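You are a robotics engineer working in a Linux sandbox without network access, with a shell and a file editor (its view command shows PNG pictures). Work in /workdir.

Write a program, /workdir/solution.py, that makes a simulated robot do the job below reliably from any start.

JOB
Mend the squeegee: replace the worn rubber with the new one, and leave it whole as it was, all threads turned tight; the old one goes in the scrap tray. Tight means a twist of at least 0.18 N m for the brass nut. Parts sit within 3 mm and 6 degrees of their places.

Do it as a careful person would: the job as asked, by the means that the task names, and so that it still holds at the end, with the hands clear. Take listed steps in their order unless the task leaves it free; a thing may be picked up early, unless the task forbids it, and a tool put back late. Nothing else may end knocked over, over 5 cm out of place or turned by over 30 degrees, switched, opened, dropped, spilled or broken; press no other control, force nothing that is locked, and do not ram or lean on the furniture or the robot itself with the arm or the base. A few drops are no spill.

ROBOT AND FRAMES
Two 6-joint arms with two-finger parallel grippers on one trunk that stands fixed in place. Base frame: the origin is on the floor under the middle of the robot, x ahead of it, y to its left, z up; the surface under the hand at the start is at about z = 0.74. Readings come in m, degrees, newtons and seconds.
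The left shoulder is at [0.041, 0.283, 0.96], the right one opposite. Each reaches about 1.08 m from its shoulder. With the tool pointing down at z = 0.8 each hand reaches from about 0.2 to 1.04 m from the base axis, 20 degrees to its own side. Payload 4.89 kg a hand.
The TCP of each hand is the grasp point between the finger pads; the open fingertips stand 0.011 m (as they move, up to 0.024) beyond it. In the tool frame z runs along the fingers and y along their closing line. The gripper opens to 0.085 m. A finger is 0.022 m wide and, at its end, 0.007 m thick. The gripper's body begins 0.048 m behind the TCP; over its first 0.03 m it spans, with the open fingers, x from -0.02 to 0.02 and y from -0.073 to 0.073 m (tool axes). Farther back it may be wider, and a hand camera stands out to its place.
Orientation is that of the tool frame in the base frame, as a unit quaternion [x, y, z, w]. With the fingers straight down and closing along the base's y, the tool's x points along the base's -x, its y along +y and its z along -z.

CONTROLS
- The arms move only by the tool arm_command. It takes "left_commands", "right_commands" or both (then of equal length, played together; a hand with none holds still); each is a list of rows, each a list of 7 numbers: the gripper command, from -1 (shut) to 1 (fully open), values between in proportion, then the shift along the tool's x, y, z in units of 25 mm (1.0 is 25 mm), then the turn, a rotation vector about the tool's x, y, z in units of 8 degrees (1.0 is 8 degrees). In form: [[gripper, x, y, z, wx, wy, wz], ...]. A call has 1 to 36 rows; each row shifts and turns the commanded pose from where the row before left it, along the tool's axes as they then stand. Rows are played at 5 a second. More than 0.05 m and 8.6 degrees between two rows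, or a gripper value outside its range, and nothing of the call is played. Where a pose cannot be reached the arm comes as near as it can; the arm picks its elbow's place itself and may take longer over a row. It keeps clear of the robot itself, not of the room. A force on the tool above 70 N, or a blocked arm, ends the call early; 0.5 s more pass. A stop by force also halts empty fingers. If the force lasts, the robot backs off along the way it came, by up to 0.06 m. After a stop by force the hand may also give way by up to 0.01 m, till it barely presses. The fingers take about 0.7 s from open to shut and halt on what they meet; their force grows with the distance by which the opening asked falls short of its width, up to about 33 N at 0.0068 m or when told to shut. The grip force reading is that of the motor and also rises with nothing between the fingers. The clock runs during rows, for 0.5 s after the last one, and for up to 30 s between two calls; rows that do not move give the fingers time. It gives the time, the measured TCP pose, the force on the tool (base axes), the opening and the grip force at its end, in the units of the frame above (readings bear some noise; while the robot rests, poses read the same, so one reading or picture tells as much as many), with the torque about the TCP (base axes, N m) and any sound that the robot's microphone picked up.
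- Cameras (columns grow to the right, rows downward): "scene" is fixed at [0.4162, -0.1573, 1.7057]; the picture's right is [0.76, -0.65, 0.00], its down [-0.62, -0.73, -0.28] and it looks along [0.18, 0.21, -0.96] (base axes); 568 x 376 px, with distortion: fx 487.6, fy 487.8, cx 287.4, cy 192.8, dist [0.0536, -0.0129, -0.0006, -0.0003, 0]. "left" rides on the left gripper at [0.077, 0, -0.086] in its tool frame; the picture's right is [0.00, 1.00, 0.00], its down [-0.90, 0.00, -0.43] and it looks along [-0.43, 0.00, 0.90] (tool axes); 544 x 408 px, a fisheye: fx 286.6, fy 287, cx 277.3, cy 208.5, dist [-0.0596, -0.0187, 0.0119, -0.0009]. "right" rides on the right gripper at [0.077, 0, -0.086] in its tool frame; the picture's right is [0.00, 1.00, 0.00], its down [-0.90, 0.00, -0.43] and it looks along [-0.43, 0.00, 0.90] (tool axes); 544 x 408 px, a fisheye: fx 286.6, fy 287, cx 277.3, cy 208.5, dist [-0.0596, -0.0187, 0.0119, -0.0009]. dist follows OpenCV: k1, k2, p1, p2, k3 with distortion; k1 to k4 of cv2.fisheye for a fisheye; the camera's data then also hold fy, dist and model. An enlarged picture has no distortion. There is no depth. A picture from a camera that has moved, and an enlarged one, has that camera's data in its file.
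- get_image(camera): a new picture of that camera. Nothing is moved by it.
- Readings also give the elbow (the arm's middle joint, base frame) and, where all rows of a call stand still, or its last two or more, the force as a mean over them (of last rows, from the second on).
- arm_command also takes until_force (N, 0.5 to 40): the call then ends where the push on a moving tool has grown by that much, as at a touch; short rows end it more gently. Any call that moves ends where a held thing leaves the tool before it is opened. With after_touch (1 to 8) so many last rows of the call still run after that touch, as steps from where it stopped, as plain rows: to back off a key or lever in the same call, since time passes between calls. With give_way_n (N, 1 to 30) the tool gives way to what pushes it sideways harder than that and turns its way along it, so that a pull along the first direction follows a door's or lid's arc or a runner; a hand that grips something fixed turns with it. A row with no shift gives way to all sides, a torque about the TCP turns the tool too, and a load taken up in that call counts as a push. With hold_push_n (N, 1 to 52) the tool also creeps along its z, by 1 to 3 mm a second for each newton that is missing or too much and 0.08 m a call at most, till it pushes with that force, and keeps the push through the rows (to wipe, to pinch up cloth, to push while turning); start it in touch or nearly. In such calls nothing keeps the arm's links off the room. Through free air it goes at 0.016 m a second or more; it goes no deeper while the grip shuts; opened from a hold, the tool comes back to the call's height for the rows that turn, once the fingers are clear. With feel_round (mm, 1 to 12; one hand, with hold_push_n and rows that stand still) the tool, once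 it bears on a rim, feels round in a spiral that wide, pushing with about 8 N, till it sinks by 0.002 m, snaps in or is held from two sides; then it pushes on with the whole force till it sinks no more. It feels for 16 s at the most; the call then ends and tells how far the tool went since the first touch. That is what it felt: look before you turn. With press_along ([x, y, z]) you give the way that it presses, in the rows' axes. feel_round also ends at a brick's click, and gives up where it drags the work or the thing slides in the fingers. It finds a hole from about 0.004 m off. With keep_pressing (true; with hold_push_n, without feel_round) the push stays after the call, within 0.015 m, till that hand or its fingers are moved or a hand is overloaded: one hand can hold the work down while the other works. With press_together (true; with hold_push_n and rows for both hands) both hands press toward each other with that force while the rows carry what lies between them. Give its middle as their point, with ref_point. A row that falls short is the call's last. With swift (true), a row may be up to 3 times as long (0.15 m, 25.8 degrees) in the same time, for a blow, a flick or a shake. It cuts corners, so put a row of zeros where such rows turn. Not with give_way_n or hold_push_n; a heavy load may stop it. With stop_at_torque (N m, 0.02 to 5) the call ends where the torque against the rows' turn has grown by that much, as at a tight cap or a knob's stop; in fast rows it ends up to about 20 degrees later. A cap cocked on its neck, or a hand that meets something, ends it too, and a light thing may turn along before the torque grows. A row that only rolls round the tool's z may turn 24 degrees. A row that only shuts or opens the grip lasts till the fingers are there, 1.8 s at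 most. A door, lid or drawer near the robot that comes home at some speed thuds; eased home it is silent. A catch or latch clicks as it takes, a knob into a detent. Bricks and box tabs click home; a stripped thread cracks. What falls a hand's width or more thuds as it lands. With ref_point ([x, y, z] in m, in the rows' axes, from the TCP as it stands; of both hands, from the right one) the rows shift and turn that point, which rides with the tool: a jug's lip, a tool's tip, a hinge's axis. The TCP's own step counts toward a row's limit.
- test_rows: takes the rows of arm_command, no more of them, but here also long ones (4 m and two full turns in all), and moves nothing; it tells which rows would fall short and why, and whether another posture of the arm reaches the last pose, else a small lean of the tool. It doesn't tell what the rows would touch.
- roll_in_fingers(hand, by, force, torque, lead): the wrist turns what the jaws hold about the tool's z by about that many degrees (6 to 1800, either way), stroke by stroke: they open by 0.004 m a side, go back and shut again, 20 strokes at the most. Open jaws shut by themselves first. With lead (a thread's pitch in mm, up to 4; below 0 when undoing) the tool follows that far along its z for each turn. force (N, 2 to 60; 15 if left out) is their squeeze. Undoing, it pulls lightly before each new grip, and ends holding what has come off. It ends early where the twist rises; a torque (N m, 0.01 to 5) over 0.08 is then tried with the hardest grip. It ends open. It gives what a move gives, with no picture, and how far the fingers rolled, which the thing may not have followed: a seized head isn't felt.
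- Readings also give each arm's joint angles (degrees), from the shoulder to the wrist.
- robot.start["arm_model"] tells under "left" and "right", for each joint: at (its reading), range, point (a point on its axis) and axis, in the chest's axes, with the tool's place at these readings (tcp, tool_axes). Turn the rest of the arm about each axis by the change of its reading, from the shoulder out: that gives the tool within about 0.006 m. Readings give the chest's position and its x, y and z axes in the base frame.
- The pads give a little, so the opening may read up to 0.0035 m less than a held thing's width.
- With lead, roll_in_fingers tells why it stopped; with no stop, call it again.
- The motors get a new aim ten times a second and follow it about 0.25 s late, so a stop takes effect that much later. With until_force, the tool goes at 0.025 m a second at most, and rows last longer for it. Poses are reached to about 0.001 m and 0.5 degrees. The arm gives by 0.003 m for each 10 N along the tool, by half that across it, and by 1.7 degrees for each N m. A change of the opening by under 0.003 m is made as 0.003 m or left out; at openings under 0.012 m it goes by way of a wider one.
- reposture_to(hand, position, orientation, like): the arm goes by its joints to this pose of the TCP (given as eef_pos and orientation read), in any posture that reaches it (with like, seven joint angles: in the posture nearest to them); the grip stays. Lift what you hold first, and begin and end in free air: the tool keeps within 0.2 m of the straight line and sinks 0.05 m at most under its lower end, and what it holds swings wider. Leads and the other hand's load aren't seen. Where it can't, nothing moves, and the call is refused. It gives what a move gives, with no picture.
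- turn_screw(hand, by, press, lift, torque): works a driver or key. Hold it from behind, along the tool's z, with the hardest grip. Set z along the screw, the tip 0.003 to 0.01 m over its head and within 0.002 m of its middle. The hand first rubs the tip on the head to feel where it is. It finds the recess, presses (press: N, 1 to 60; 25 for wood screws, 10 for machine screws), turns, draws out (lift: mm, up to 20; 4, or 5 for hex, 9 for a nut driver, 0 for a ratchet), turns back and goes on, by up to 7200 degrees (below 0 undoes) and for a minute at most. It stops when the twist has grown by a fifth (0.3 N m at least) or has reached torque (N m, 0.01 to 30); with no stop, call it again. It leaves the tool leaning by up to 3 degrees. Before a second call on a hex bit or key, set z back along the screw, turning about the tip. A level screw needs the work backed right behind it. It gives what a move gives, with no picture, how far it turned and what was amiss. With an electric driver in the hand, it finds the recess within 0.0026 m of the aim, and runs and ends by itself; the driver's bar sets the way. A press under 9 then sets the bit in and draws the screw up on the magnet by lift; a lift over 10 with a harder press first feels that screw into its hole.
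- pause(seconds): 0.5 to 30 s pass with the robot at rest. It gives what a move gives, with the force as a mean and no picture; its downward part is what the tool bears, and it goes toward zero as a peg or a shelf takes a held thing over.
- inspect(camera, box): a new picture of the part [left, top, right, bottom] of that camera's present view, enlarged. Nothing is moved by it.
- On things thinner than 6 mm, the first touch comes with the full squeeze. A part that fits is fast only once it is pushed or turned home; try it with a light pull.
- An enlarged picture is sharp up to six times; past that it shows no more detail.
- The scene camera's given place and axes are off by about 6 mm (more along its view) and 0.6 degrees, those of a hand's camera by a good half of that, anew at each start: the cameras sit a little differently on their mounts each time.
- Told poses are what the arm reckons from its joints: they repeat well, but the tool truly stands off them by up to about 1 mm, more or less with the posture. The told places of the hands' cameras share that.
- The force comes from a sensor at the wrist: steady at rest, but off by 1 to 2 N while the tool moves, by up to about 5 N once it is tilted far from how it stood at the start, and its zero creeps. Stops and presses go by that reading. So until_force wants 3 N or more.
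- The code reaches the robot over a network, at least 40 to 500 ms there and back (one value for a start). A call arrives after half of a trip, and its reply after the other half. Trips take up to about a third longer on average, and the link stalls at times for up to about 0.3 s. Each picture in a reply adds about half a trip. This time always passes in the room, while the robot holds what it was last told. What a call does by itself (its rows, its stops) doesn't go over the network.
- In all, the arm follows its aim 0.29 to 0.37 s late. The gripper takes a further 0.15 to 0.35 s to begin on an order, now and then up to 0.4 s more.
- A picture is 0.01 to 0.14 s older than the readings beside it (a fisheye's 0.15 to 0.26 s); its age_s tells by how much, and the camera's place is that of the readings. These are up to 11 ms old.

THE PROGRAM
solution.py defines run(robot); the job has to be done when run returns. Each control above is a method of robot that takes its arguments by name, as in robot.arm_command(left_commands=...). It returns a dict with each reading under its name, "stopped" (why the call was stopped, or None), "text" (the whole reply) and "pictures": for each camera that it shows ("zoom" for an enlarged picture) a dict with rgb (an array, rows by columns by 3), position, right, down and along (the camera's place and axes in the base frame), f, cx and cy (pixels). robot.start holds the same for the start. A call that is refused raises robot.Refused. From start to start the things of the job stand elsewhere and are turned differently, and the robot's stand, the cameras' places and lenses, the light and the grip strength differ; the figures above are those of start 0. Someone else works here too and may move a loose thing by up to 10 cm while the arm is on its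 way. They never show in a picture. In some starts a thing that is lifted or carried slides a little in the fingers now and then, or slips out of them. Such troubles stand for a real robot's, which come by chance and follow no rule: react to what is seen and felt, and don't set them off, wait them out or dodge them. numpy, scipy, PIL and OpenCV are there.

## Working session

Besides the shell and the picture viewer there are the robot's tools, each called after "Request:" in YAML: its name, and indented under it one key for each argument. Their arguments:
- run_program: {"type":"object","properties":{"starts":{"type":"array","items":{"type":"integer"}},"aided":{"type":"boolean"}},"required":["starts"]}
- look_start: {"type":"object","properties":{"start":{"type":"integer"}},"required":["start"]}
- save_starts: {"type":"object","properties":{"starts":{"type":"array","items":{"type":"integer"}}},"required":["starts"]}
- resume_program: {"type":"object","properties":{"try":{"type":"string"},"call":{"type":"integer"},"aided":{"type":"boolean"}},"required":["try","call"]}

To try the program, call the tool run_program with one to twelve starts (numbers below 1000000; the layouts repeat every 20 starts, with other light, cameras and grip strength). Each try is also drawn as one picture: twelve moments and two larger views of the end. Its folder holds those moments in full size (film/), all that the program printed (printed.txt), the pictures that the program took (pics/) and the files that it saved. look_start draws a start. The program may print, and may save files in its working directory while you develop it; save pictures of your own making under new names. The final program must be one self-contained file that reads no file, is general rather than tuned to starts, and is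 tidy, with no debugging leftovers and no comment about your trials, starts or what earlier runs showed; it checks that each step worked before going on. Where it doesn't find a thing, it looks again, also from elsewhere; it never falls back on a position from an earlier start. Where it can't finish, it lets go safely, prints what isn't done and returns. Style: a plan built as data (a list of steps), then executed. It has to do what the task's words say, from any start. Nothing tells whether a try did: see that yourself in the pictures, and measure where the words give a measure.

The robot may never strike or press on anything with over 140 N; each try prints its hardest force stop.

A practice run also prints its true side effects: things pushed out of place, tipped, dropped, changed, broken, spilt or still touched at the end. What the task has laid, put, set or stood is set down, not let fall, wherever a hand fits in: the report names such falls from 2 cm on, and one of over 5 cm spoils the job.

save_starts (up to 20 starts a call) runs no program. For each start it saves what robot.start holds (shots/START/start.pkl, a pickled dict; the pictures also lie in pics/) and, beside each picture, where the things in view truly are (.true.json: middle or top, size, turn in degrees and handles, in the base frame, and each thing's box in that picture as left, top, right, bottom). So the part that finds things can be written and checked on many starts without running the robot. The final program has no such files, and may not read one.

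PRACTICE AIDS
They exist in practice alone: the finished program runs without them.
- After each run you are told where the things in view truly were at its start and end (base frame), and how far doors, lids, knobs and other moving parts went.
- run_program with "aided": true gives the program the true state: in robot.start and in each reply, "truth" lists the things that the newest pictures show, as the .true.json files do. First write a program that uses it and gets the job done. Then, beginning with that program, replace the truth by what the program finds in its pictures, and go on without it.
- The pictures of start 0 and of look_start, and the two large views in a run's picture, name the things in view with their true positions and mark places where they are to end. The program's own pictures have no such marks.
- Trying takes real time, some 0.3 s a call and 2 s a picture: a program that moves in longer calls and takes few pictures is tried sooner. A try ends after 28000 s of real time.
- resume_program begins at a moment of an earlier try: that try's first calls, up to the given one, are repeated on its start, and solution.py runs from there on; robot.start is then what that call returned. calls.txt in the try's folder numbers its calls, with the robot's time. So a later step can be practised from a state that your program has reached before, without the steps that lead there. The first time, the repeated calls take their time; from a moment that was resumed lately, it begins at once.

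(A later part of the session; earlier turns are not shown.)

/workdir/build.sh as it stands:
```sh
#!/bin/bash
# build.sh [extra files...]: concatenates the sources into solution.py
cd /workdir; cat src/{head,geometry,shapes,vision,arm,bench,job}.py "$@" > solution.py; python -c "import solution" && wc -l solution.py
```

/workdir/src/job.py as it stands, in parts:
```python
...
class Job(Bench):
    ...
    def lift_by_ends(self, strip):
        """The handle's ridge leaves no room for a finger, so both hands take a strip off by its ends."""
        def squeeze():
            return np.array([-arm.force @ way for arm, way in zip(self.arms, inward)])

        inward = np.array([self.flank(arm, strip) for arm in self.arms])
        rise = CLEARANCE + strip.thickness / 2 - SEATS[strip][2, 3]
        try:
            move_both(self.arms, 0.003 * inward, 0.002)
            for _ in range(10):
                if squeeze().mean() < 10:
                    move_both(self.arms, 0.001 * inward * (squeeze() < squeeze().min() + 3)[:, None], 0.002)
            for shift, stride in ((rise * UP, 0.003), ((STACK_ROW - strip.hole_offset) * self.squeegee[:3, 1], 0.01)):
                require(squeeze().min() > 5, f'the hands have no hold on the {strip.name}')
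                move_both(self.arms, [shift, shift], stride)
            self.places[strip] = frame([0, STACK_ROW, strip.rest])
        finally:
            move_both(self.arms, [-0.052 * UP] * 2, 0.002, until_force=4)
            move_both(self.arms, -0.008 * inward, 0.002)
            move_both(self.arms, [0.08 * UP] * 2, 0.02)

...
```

```bash
cd /workdir && cat src/head.py src/bench.py
```

```text
"""Mend the squeegee: swap the worn rubber for the new one and tighten the three wing nuts.

The hand cameras find each part by its colours and then fit its edges. The job is a list of
steps (PLAN); each step looks before it acts, checks its result and is tried again if it failed.
Lengths are in metres and angles in degrees. A pose is a 4 x 4 matrix in the base frame.
"""
from collections import namedtuple
from itertools import chain

import cv2
import numpy as np
from scipy.spatial import ConvexHull
from scipy.spatial.distance import directed_hausdorff
from scipy.spatial.transform import Rotation


# ---------------------------------------------------------------- finding, taking and setting down

CROSSING = 0.075  # an empty hand crosses the work with its TCP this high
CLEARANCE = STUD_TOP + 0.007  # a carried part's lowest point stays this high
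FAR_EDGE = 0.14  # the board ends this far beyond the studs, and the leaflet stands behind it
LOOKOUTS = [(-0.05, 0.0), (-0.05, 0.14), (-0.05, -0.14), (-0.17, 0.0)]
WANDER = np.array([0.012, 0.012, 0, 0, 0, 12])
NUT_GRIP = 0.0025 + fingertip(HUB_WIDTH)  # height of the TCP over the foot of a nut that it holds
NUT_OPENING = 0.044
NUT_ROW = -0.108  # the nuts wait on the board behind the cradle
BITE = 0.006  # how far the fingertips reach down the sides of a strip

Load = namedtuple('Load', 'key grasp home width')


class Bench:
    """Both arms, what is known of the things before them, and the skills that all steps share."""

    def __init__(self, robot):
        self.rng = np.random.default_rng(0)
        self.arms = [Arm(robot, 'left'), Arm(robot, 'right')]
        self.frames = {}  # the squeegee's pose as each arm measures it
        self.places = {}  # where each part was last, in the squeegee's axes; the nuts go by their numbers
        self.load = None
        self.stuck = False  # a step keeps failing, so the cameras try other places

    @property
    def squeegee(self):
        return self.frames[self.arm]

    def at(self, x, y, z, yaw=0.0):
        return self.squeegee @ level([x, y, z], yaw)

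    def height(self, pose):
        return pose[2, 3] - self.squeegee[2, 3]

    def note(self, key, pose):
        self.places[key] = np.linalg.inv(self.squeegee) @ pose

    def where(self, key):
        return self.squeegee @ self.places[key]

    def update_squeegee(self, pose):
        """Take over a new measure of its place and heading, for both arms."""
        change = raised(upright(pose), -self.height(pose)) @ np.linalg.inv(self.squeegee)
        self.frames = {arm: change @ old for arm, old in self.frames.items()}

    def go(self, pose, arm=None):
        (arm or self.arm).travel(pose, (self.squeegee[2, 3] if self.frames else BAR_HEIGHT) + CROSSING)

    def park(self, arm):
        aside = level([0.5, arm.shoulder[1] + (self.squeegee[1, 3] / 2 if self.frames else 0), 1.0])
        if np.linalg.norm(arm.place - aside[:3, 3]) > 0.03:
            self.go(aside, arm)

    def switch(self, arm):
        """Work with this arm; the other one gets out of its way."""
        self.park(self.arms[arm is self.arms[0]])
        self.arm = arm
        return arm

    def use(self, *poses):
        """Work with the arm that reaches these poses more easily."""
        return self.switch(min(self.arms, key=lambda arm: max(map(arm.distance, poses)) - 0.02 * (arm is self.arm)))

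    def look_from(self, pose, *details):
        self.go(nudged(pose, self.rng.uniform(-1, 1, 6) * WANDER) if self.stuck else pose)
        return self.arm.look(*details)

    def fit_near(self, shape, views, pose, spread):
        """The best fit within a few times the spread of a pose."""
        seeds = nudged(pose, self.rng.normal(size=(2000, 6)) * spread * 1.5)
        return search(shape, views, seeds, np.array(spread), self.rng)

    def fit_within(self, part, views, pose, radius, avoid=()):
        """The best fit of any heading within a radius of a pose, away from the poses to avoid."""
        centre = np.append(pose[:2, 3], self.squeegee[2, 3] + part.rest)
        seeds = scatter(part.shape, views[-1], centre, radius, self.rng, part.rise, part.spread[3] * 1.5)
        for other in avoid:
            seeds = seeds[np.linalg.norm(seeds[:, :2, 3] - other[:2, 3], axis=1) > 0.022]
        if not len(seeds):
            return Fit(pose, -1, 0)
        fit = search(part.shape, views, seeds, part.spread, self.rng)
        flat = refine(part.shape, views, upright(fit.pose), part.spread * [1, 1, 1, 0, 0, 1])
        fit = flat if flat.edges > fit.edges - 0.06 else fit
        _, y, z = placed(np.linalg.inv(self.squeegee), fit.pose[:3, 3])
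        return fit if y < FAR_EDGE and z > part.rest - 0.02 and tilt(fit.pose) < 45 else Fit(pose, -1, 0)

    def sightings(self, guess, *forms, avoid=()):
        """Views that seem to show a part in one of its forms, with its rough pose. The search widens from a guess."""
        for x, y in LOOKOUTS:
            self.arm.jaws = OPEN
            lookout = level([guess[0, 3] + x, guess[1, 3] + y, self.squeegee[2, 3] + 0.15], heading(guess))
            views = self.look_from(self.arm.easiest(lookout))
            for radius in (0.03, 0.13, 0.33):
                fit = max((self.fit_within(form, views, guess, radius, avoid) for form in forms), key=merit)
                if forms[0].trust(fit) > forms[0].doubtful:
                    yield views, fit.pose
        raise Failed(f'the {forms[0].name} is not to be seen')

    def locate(self, part):
        """The pose of a part that fits two views well, or three fairly well."""
        for views, pose in self.sightings(self.where(part), part):
            for count, turn in enumerate((25, -25, 70)):
                above = raised(upright(pose), max(0.085, CROSSING - self.height(pose)))
                views = views[-1:] + self.look_from(self.arm.easiest(above) @ frame(turn=turn * UP))
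                fit = self.fit_within(part, views, pose, 0.04)
                if fit.colour < part.pale:
                    break
                repeated = count > 0 and gap_between(pose, fit.pose, part.shape.points) < 0.003
                pose = fit.pose
                if part.trust(fit) > (part.doubtful if repeated else part.certain):
                    self.note(part, pose)
                    return pose

    def refind_squeegee(self):
        """The board is loose, so after a mishap see whether the cradle still stands where it did."""
        arm, pose, views = self.use(self.squeegee), self.squeegee, []
        arm.jaws = OPEN
        for height, yaw, reach in ((0.14, 90, 0.12), (0.09, 0, 0.01)):
            views += self.look_from(arm.easiest(pose @ level([0, -0.02, height], yaw)))
            seeds = nudged(pose, self.rng.uniform(-1, 1, (20000, 6)) * [reach, reach, 0, 0, 0, 200 * reach])
            fit = search(CRADLE, views, seeds, ON_BOARD, self.rng)
            require(fit.colour > 0.4 and fit.pose[:3, 0] @ pose[:3, 0] > 0, 'the cradle is not clearly seen')
            pose = fit.pose
        unmoved = refine(CRADLE, views, self.squeegee, ON_BOARD / 4, 0.002)
        if fit.edges > unmoved.edges + 0.05 and gap_between(self.squeegee, pose, CRADLE.points) > 0.003:
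            self.update_squeegee(pose)

    def reach(self, pose, opening, slack=0.0, arm=None):
        """Come down on a pose, ready to stop at a touch; true if the fingers got to within the slack of it."""
        arm = arm or self.arm
        arm.jaws = opening
        self.go(pose @ frame(max(0.028, CROSSING - self.height(pose)) * UP), arm)
        arm.tare()
        touched = arm.push(pose @ frame(0.012 * UP), 4, 0.004) or arm.push(pose, 4, 0.003)
        return not touched or placed(np.linalg.inv(pose), arm.place)[2] < slack

    def feel(self, spot, margin, force=3):
        """How far over a spot the shut fingers meet something, pressing with a force."""
        arm = self.arm
        if self.reach(arm.easiest(raised(spot, fingertip(SHUT) + margin)), SHUT):
            require(arm.push(raised(arm.aim, -margin - 0.012), force, 0.001), 'the fingers met nothing')
        return arm.place[2] - fingertip(SHUT) - spot[2, 3]

    def take(self, key, pose, width, lowest, clearance=CLEARANCE, home=None):
        """Shut the fingers on a part at this pose and lift its lowest point clear of the work.

        If the step fails, the part is put back where it was, or at its home if one is given.
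        """
        arm = self.arm
        arm.set_jaws(SHUT)
        require(abs(arm.width - width + 0.001) < 0.003, f'the fingers shut to {arm.width * 1000:.0f} mm')
        self.load = Load(key, np.linalg.inv(arm.pose) @ pose, pose if home is None else home, arm.width)
        rise = max(0.012, self.squeegee[2, 3] + clearance - lowest)
        require(not arm.push(raised(arm.aim, rise), 12, 0.005), 'the part is caught')
        self.check_hold()

    def check_hold(self):
        require(self.arm.width > self.load.width - 0.003, 'the part has slipped in the fingers')

    def load_pose(self):
        return self.arm.pose @ self.load.grasp

    def hand_for(self, pose):
        return pose @ np.linalg.inv(self.load.grasp)

    def carry(self, pose, turned_by=1.0):
        """Bring the load to a pose; it has its last heading after the given share of the way."""
        aim = self.hand_for(pose)
        self.arm.move(frame((1 - turned_by) * (self.arm.place - aim[:3, 3])) @ aim, aim, stride=0.02)
        self.check_hold()

    def regard_load(self, shape, spread, *details):
        """Measure anew how the load sits in the fingers."""
        pose = self.load_pose()
        views = self.arm.look(*(placed(pose, point) for point in details))
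        fit = refine(shape, views, pose, spread)
        if fit.edges < 0.75:
            fit = max(fit, self.fit_near(shape, views, pose, spread), key=lambda option: option.edges)
        require(fit.edges > 0.6, 'the part in the fingers is not clearly seen')
        self.load = self.load._replace(grasp=np.linalg.inv(self.arm.pose) @ facing(fit.pose, pose))

    def lower_load(self, pose):
        """Lower the load till it bears on something; gives how far over the height of a pose that is."""
        arm = self.arm
        if not arm.push(self.hand_for(raised(pose, 0.005)), 4, 0.003):
            arm.push(raised(arm.aim, -0.012), 3, 0.001)
        self.check_hold()
        return self.load_pose()[2, 3] - pose[2, 3]

    def release(self):
        """Open the fingers a little and draw them clear."""
        arm = self.arm
        if self.load:
            self.note(self.load.key, self.load_pose())
            self.load = None
        if arm.jaws == SHUT:
            arm.set_jaws(min(arm.width + 0.012, OPEN))
        arm.move(arm.aim @ frame(0.035 * UP))

    def let_go(self):
        """After a failure: put back what is still held and lift the hand clear."""
        arm = self.arm
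        try:
            if self.load:
                arm.set_jaws(SHUT)
            if self.load and arm.width > 0.002:
                sunk = 0.01 * (arm.width < self.load.width - 0.003)  # a nut that slides out hangs by its wings
                self.load = self.load._replace(grasp=raised(self.load.grasp, -sunk), width=arm.width)
                home = self.load.home
                arm.move(raised(arm.aim, max(0.0, CLEARANCE + 0.005 - self.height(self.load_pose()))), stride=0.005)
                self.carry(raised(home, max(0.012, CLEARANCE + 0.005 - self.height(home))))
                self.lower_load(home)
        finally:
            self.release()

    def pick_strip(self, strip, pose, goal):
        """Take a strip across its middle, or beside that where the fingers find no room."""
        arm = self.arm
        turn = min(np.eye(4), HALF_TURN, key=lambda turn: max(abs(arm.wrist(end @ turn)) for end in (pose, goal)))
        depth = strip.thickness / 2 - BITE + fingertip(strip.width)
        for along in (0, 0.025, -0.025):
            if self.reach(pose @ frame([along, 0, depth]) @ turn, strip.width + 0.013, slack=0.001):
                return self.take(strip, pose, strip.width, placed(pose, strip.corners)[:, 2].min())
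            arm.move(arm.aim @ frame(0.02 * UP))
        raise Failed(f'the fingers find no room beside the {strip.name}')

    def see_nut(self, pose):
        """Two enlarged views of a place, and the nut that stands or lies there, if there is one."""
        self.arm.jaws = NUT_OPENING
        above = self.arm.easiest(raised(upright(pose), CROSSING - self.height(pose)))
        views = [self.look_from(above @ frame([x, 0, 0]), pose[:3, 3] + 0.01 * UP)[1] for x in (0.06, -0.01)]
        seeds = frame(pose[:3, 3] + self.rng.uniform(-0.013, 0.013, (12000, 3)),
                      self.rng.uniform(-180, 180, (12000, 1)) * UP)
        fits = []
        for form, turn, least in ((NUT, np.eye(4), 0.45), (TOPPLED, TOPPLE, 0.75)):
            leaned = nudged(seeds, self.rng.normal(size=(len(seeds), 6)) * form.spread)
            fit = search(form.shape, views, leaned, form.spread / 2, self.rng)
            fits.append(fit._replace(pose=fit.pose @ turn))
            if fit.colour > least and fit.edges > 0.75:
                return views, fits[-1].pose
        fit = max(fits, key=merit)
        return views, fit.pose if fit.colour > 0.75 and fit.edges > 0.6 else None

    def find_nut(self, number):
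        """The pose of a loose nut: the one left under this number, or else one that no other number claims."""
        others = [self.where(other) for other in range(len(STUD_X)) if other != number]
        guesses = (pose for _, pose in self.sightings(self.where(number), NUT, TOPPLED, avoid=others))
        for guess in chain([self.where(number)], guesses):
            nut = self.see_nut(guess)[1]
            if nut is not None and all(np.linalg.norm((nut - other)[:2, 3]) > 0.008 for other in others):
                self.note(number, nut)
                return nut

    def wing_grips(self, nut, wait):
        """The hand's poses for taking a nut across its wing tips and for setting it down at its waiting place.

        A toppled nut is first laid there with its top toward the robot. From there it is stood up:
        the hand leans over till the nut will tip onto its foot by itself.
        """
        wrist = self.arm.wrist
        grip = level(placed(nut, 0.015 * UP), heading(nut) + 90)
        grip = grip if grip[:3, 0] @ nut[:3, 2] < 0 else grip @ HALF_TURN
        angle, toppled = wrap(heading(wait) - heading(grip)), tilt(nut) > 45
        if toppled and tilt(nut) < 125 and abs(angle) < 70 and (grip - wait)[:3, 3] @ wait[:3, 0] < 0:
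            sideways = self.arm.easiest(wait @ frame(turn=90 * UP)) @ frame(turn=[0, 55, 0])
            return grip @ frame(turn=[0, 75 - tilt(nut), 0]) @ frame([0.01, 0, 0]), sideways
        outward = np.sign((grip - self.squeegee)[:3, 3] @ wait[:3, 0] * np.cos(np.radians(angle)))
        grip = grip @ frame([0.009 * outward * toppled, 0, 0])
        turn = frame(turn=np.clip(angle, -120, 120) * UP)
        grip = min(grip, grip @ HALF_TURN, key=lambda way: max(abs(wrist(way)), abs(wrist(way @ turn))))
        return grip, grip @ turn

    def fetch_nut(self, number, nut):
        """Bring a stray nut, standing or toppled, to its waiting place."""
        arm, wait = self.arm, self.at(STUD_X[number], NUT_ROW, BOARD, 90)
        grip, end = self.wing_grips(nut, wait)
        lowest = placed(nut, NUT.shape.points)[:, 2].min()
        depth = grip[2, 3] - lowest + 0.002
        require(self.reach(grip @ frame((fingertip(WING_SPAN) - depth) * UP), WING_SPAN + 0.007, slack=depth),
                'the nut is boxed in')
        arm.move(arm.aim @ frame(0.0015 * UP))
        self.take(number, nut, WING_SPAN, lowest, CLEARANCE + 0.008)
        goal = end @ self.load.grasp
        goal[:3, 3] = wait[:3, 3] + (goal[2, 3] - placed(goal, NUT.shape.points)[:, 2].min()) * UP
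        self.carry(raised(goal, CLEARANCE + 0.008 - BOARD))
        self.lower_load(goal)
        self.release()

    def waiting_nut(self, number):
        """The pose of a loose nut, after seeing to it that it stands on the board behind the cradle."""
        for _ in range(4):
            nut = self.find_nut(number)
            x, y, z = self.places[number][:3, 3]
            if tilt(nut) < 45 and abs(z - BOARD) < 0.003 and abs(y - NUT_ROW) < 0.018 and abs(x) < HALF_LENGTH:
                return raised(nut, BOARD - z)
            self.fetch_nut(number, nut)
        raise Failed('the nut does not stand on the board')

    def pick_nut(self, number):
        nut = self.waiting_nut(number)
        if not self.reach(self.arm.easiest(raised(nut, NUT_GRIP)), 0.026, slack=0.002):
            self.fetch_nut(number, nut)
            raise Failed('the nut was boxed in')
        passes_others = abs(self.places[number][0, 3] - STUD_X[number]) > 0.03
        self.take(number, nut, HUB_WIDTH, nut[2, 3], CLEARANCE + 0.008 * passes_others)
```

```bash
cd /workdir && grep -n -i "over 70\|70 N\|stopped\|fail" runs/032_start45/log.txt | head; cat runs/032_start45/printed.txt | head -30; n=$(grep -n "lift the worn" runs/032_start45/log.txt | head -1 | cut -d: -f1); sed -n "${n},$((n+45))p" runs/032_start45/log.txt | cut -c1-230
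```

```text
274:   .240 556s l n4 [0.7396 0.1808 0.7889] y-90.3 t3.6 w 0.0161 f [0.0, 1.0, 0.8] tz 0.04  STOP1 (right force on the tool passed it ['stops so far: 1, the hardest at 70 N']
275:   .240 556s r n4 [ 0.7394 -0.0593  0.7922] y90.1 t3.6 w 0.0161 f [0.5, 4.4, 7.0] tz 0.02  STOP1 (right force on the tool passed it ['stops so far: 1, the hardest at 70 N']
276:   .241 558s l n29 [0.74   0.1816 0.7884] y-90.3 t3.4 w 0.0161 f [-0.1, 0.4, 0.8] tz 0.02 {'until_force': 4} STOP3 (right force on the tool changed b ['stops so far: 1, the hardest at 70 N']
277:   .241 558s r n29 [ 0.7398 -0.0605  0.7923] y90.1 t4.1 w 0.0161 f [0.1, 0.8, 2.5] tz -0.03 {'until_force': 4} STOP3 (right force on the tool changed b ['stops so far: 1, the hardest at 70 N']
278:   .242 560s l n8 [0.7404 0.1897 0.7881] y-90.3 t3.4 w 0.0156 f [-0.5, -0.3, -0.1] tz 0.01   ['stops so far: 1, the hardest at 70 N']
279:   .242 560s r n8 [ 0.74   -0.0695  0.7924] y90.0 t3.6 w 0.0161 f [-0.2, 0.5, 1.0] tz -0.03   ['stops so far: 1, the hardest at 70 N']
280:   .243 562s l n7 [0.74   0.1899 0.8683] y-90.3 t3.4 w 0.0161 f [-0.5, -0.4, 0.1] tz -0.01   ['stops so far: 1, the hardest at 70 N']
281:   .243 562s r n7 [ 0.7396 -0.0694  0.872 ] y90.0 t3.6 w 0.0161 f [0.0, 0.0, 1.4] tz -0.04   ['stops so far: 1, the hardest at 70 N']
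282:!! FAILED Failed('the hands were stopped: stopped in row 1 (right hand): the force on the tool passed its limit at 70 N (the readings are from after the stop); the commanded pose is now the measured one')
284:   .244 564s l n4 [0.7392 0.1921 0.9027] y-90.3 t3.4 w 0.0156 f [-0.1, 0.1, 0.1] tz -0.01   ['stops so far: 1, the hardest at 70 N']
lift the worn rubber off: the hands were stopped: stopped in row 1 (right hand): the force on the tool passed its limit at 70 N (the readings are from after the stop); the commanded pose is now the measured one
Done: the squeegee has its new rubber, its nuts are tight and the worn rubber is in the tray.
== lift the worn rubber off (call 219, 516s)
   .220 519s l n6 [0.6894 0.0599 0.9283] y-90.4 t0.2 w 0.0849 f [-0.3, 0.0, 0.0] tz 0.0   
  search worn rubber v[29] [0.7401 0.056  0.7587] y-89.9 t4.8 col 0.73 edg 0.67 
  refine worn rubber v[29] [0.7401 0.0565 0.7588] y-90.0 t0.0 col 0.73 edg 0.53 
   .222 522s l n6 [0.7403 0.0557 0.8522] y-64.9 t0.2 w 0.0849 f [-0.4, 0.0, 0.5] tz 0.01   
  search worn rubber v[29, 30] [0.739  0.0566 0.7617] y-89.9 t2.3 col 0.72 edg 0.57 
  refine worn rubber v[29, 30] [0.7388 0.0597 0.7634] y-90.0 t0.0 col 0.76 edg 0.68 
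   .224 526s l n6 [0.7391 0.1913 0.8527] y-90.1 t4.1 w 0.0156 f [-0.4, -0.1, 0.5] tz 0.02   
   .225 529s l n13 [0.7399 0.1877 0.8036] y-90.1 t4.1 w 0.0156 f [-0.7, -0.1, 0.5] tz 0.01 {'until_force': 4}  
   .226 531s l n5 [0.7393 0.1871 0.7909] y-90.6 t4.1 w 0.0156 f [-0.6, 0.0, 0.5] tz 0.01 {'until_force': 4}  
   .227 533s l n8 [0.7393 0.1872 0.788 ] y-90.6 t4.1 w 0.0156 f [-0.5, -0.1, 1.3] tz 0.01 {'until_force': 3} STOP6 (left force on the tool changed by 
   .228 534s l n3 [0.7394 0.1872 0.789 ] y-90.6 t4.1 w 0.0156 f [-0.5, 0.0, 0.4] tz 0.02   
   .229 538s r n15 [ 0.7384 -0.0703  0.8525] y90.1 t4.1 w 0.0161 f [-0.4, -0.6, 0.4] tz -0.03   
   .230 541s r n13 [ 0.7388 -0.0669  0.8038] y90.1 t4.1 w 0.0161 f [-0.2, 0.3, 2.0] tz -0.01 {'until_force': 4}  
   .231 543s r n5 [ 0.7379 -0.0661  0.7908] y90.1 t3.9 w 0.0161 f [-0.1, 0.5, 1.6] tz -0.02 {'until_force': 4}  
   .232 545s r n8 [ 0.7388 -0.0667  0.7878] y90.1 t3.9 w 0.0161 f [0.6, 0.4, 1.5] tz 0.0 {'until_force': 3} STOP7 (right force on the tool changed b 
   .233 546s r n3 [ 0.7388 -0.0668  0.7885] y90.1 t3.9 w 0.0161 f [0.8, 0.5, 0.9] tz -0.01   
   .234 548s l n5 [0.7391 0.1839 0.7892] y-90.6 t4.1 w 0.0156 f [-0.6, 0.4, 0.2] tz 0.01   
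   .234 548s r n5 [ 0.7383 -0.0638  0.7888] y90.1 t3.9 w 0.0161 f [-0.5, 0.3, 1.2] tz -0.04   
   .235 550s l n4 [0.7392 0.1826 0.7893] y-90.5 t4.1 w 0.0156 f [-0.4, 1.5, 0.4] tz 0.02   
   .235 550s r n4 [ 0.7383 -0.0624  0.7888] y90.1 t3.9 w 0.0161 f [-0.1, -1.2, 1.1] tz -0.03   
   .236 551s l n4 [0.7392 0.1826 0.7892] y-90.5 t4.1 w 0.0161 f [-0.2, 1.6, 0.1] tz 0.03   
   .236 551s r n4 [ 0.739  -0.0622  0.7888] y90.1 t3.8 w 0.0161 f [-0.2, -1.8, 0.7] tz -0.02   
   .237 553s l n4 [0.7395 0.1819 0.789 ] y-90.5 t4.1 w 0.0161 f [0.1, 3.3, 0.0] tz 0.05   
   .237 553s r n4 [ 0.7388 -0.0612  0.7886] y90.1 t3.7 w 0.0161 f [0.0, -3.6, 0.8] tz 0.0   
   .238 554s l n4 [0.7393 0.1814 0.789 ] y-90.4 t3.8 w 0.0161 f [0.4, 5.9, 0.1] tz 0.09   
   .238 554s r n4 [ 0.7394 -0.0611  0.7883] y90.2 t3.6 w 0.0161 f [-0.2, -6.4, 1.1] tz 0.03   
   .239 556s l n4 [0.7398 0.1811 0.789 ] y-90.3 t3.7 w 0.0161 f [-0.1, 8.7, 0.3] tz 0.1   
   .239 556s r n4 [ 0.7393 -0.0611  0.7884] y90.1 t3.6 w 0.0161 f [0.2, -8.4, 1.4] tz 0.03   
   .240 556s l n4 [0.7396 0.1808 0.7889] y-90.3 t3.6 w 0.0161 f [0.0, 1.0, 0.8] tz 0.04  STOP1 (right force on the tool passed it ['stops so far: 1, the hardest at 70 N']
   .240 556s r n4 [ 0.7394 -0.0593  0.7922] y90.1 t3.6 w 0.0161 f [0.5, 4.4, 7.0] tz 0.02  STOP1 (right force on the tool passed it ['stops so far: 1, the hardest at 70 N']
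   .241 558s l n29 [0.74   0.1816 0.7884] y-90.3 t3.4 w 0.0161 f [-0.1, 0.4, 0.8] tz 0.02 {'until_force': 4} STOP3 (right force on the tool changed b ['stops so far: 1, the hardest at 70 N']
   .241 558s r n29 [ 0.7398 -0.0605  0.7923] y90.1 t4.1 w 0.0161 f [0.1, 0.8, 2.5] tz -0.03 {'until_force': 4} STOP3 (right force on the tool changed b ['stops so far: 1, the hardest at 70 N']
   .242 560s l n8 [0.7404 0.1897 0.7881] y-90.3 t3.4 w 0.0156 f [-0.5, -0.3, -0.1] tz 0.01   ['stops so far: 1, the hardest at 70 N']
   .242 560s r n8 [ 0.74   -0.0695  0.7924] y90.0 t3.6 w 0.0161 f [-0.2, 0.5, 1.0] tz -0.03   ['stops so far: 1, the hardest at 70 N']
   .243 562s l n7 [0.74   0.1899 0.8683] y-90.3 t3.4 w 0.0161 f [-0.5, -0.4, 0.1] tz -0.01   ['stops so far: 1, the hardest at 70 N']
   .243 562s r n7 [ 0.7396 -0.0694  0.872 ] y90.0 t3.6 w 0.0161 f [0.0, 0.0, 1.4] tz -0.04   ['stops so far: 1, the hardest at 70 N']
!! FAILED Failed('the hands were stopped: stopped in row 1 (right hand): the force on the tool passed its limit at 70 N (the readings are from after the stop); the commanded pose is now the measured one')
== let go and look again (call 243, 562s)
   .244 564s l n4 [0.7392 0.1921 0.9027] y-90.3 t3.4 w 0.0156 f [-0.1, 0.1, 0.1] tz -0.01   ['stops so far: 1, the hardest at 70 N']
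   .245 568s r n15 [ 0.4994 -0.3899  1.0013] y0.1 t0.3 w 0.0161 f [0.3, 0.8, 1.3] tz -0.03   ['stops so far: 1, the hardest at 70 N']
   .246 571s l n14 [0.7083 0.0606 0.9188] y-0.2 t0.4 w 0.0851 f [-0.4, 0.1, 0.2] tz -0.01   ['stops so far: 1, the hardest at 70 N']
  search handle v[31] [0.7286 0.0599 0.7781] y-90.6 t0.0 col 0.73 edg 0.40 
   .248 576s l n14 [0.7084 0.0606 0.8681] y-90.6 t0.3 w 0.0851 f [-0.4, -0.4, 0.4] tz 0.0   ['stops so far: 1, the hardest at 70 N']
  search handle v[31, 32] [0.7289 0.0606 0.7781] y-90.4 t0.0 col 0.74 edg 0.51 
  refine handle v[31, 32] [0.7289 0.06   0.7781] y-90.4 t0.0 col 0.73 edg 0.48 
```

```bash
cd /workdir && sed -i 's/if squeeze().mean() < 10:/if squeeze().mean() < 8:/; s/require(squeeze().min() > 5, /require(squeeze().min() > 3, /' src/job.py && diff -r src dev/src_032; ./build.sh && awk 'length>120' solution.py | wc -l; grep -n "open(\|pickle\|truth\|hook\|import " solution.py; cp -r src dev/src_033
```

```text
diff -r src/job.py dev/src_032/job.py
158c158
<                 if squeeze().mean() < 8:
---
>                 if squeeze().mean() < 10:
161c161
<                 require(squeeze().min() > 3, f'the hands have no hold on the {strip.name}')
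---
>                 require(squeeze().min() > 5, f'the hands have no hold on the {strip.name}')
1321 solution.py
0
7:from collections import namedtuple
8:from itertools import chain
10:import cv2
11:import numpy as np
12:from scipy.spatial import ConvexHull
13:from scipy.spatial.distance import directed_hausdorff
14:from scipy.spatial.transform import Rotation
```

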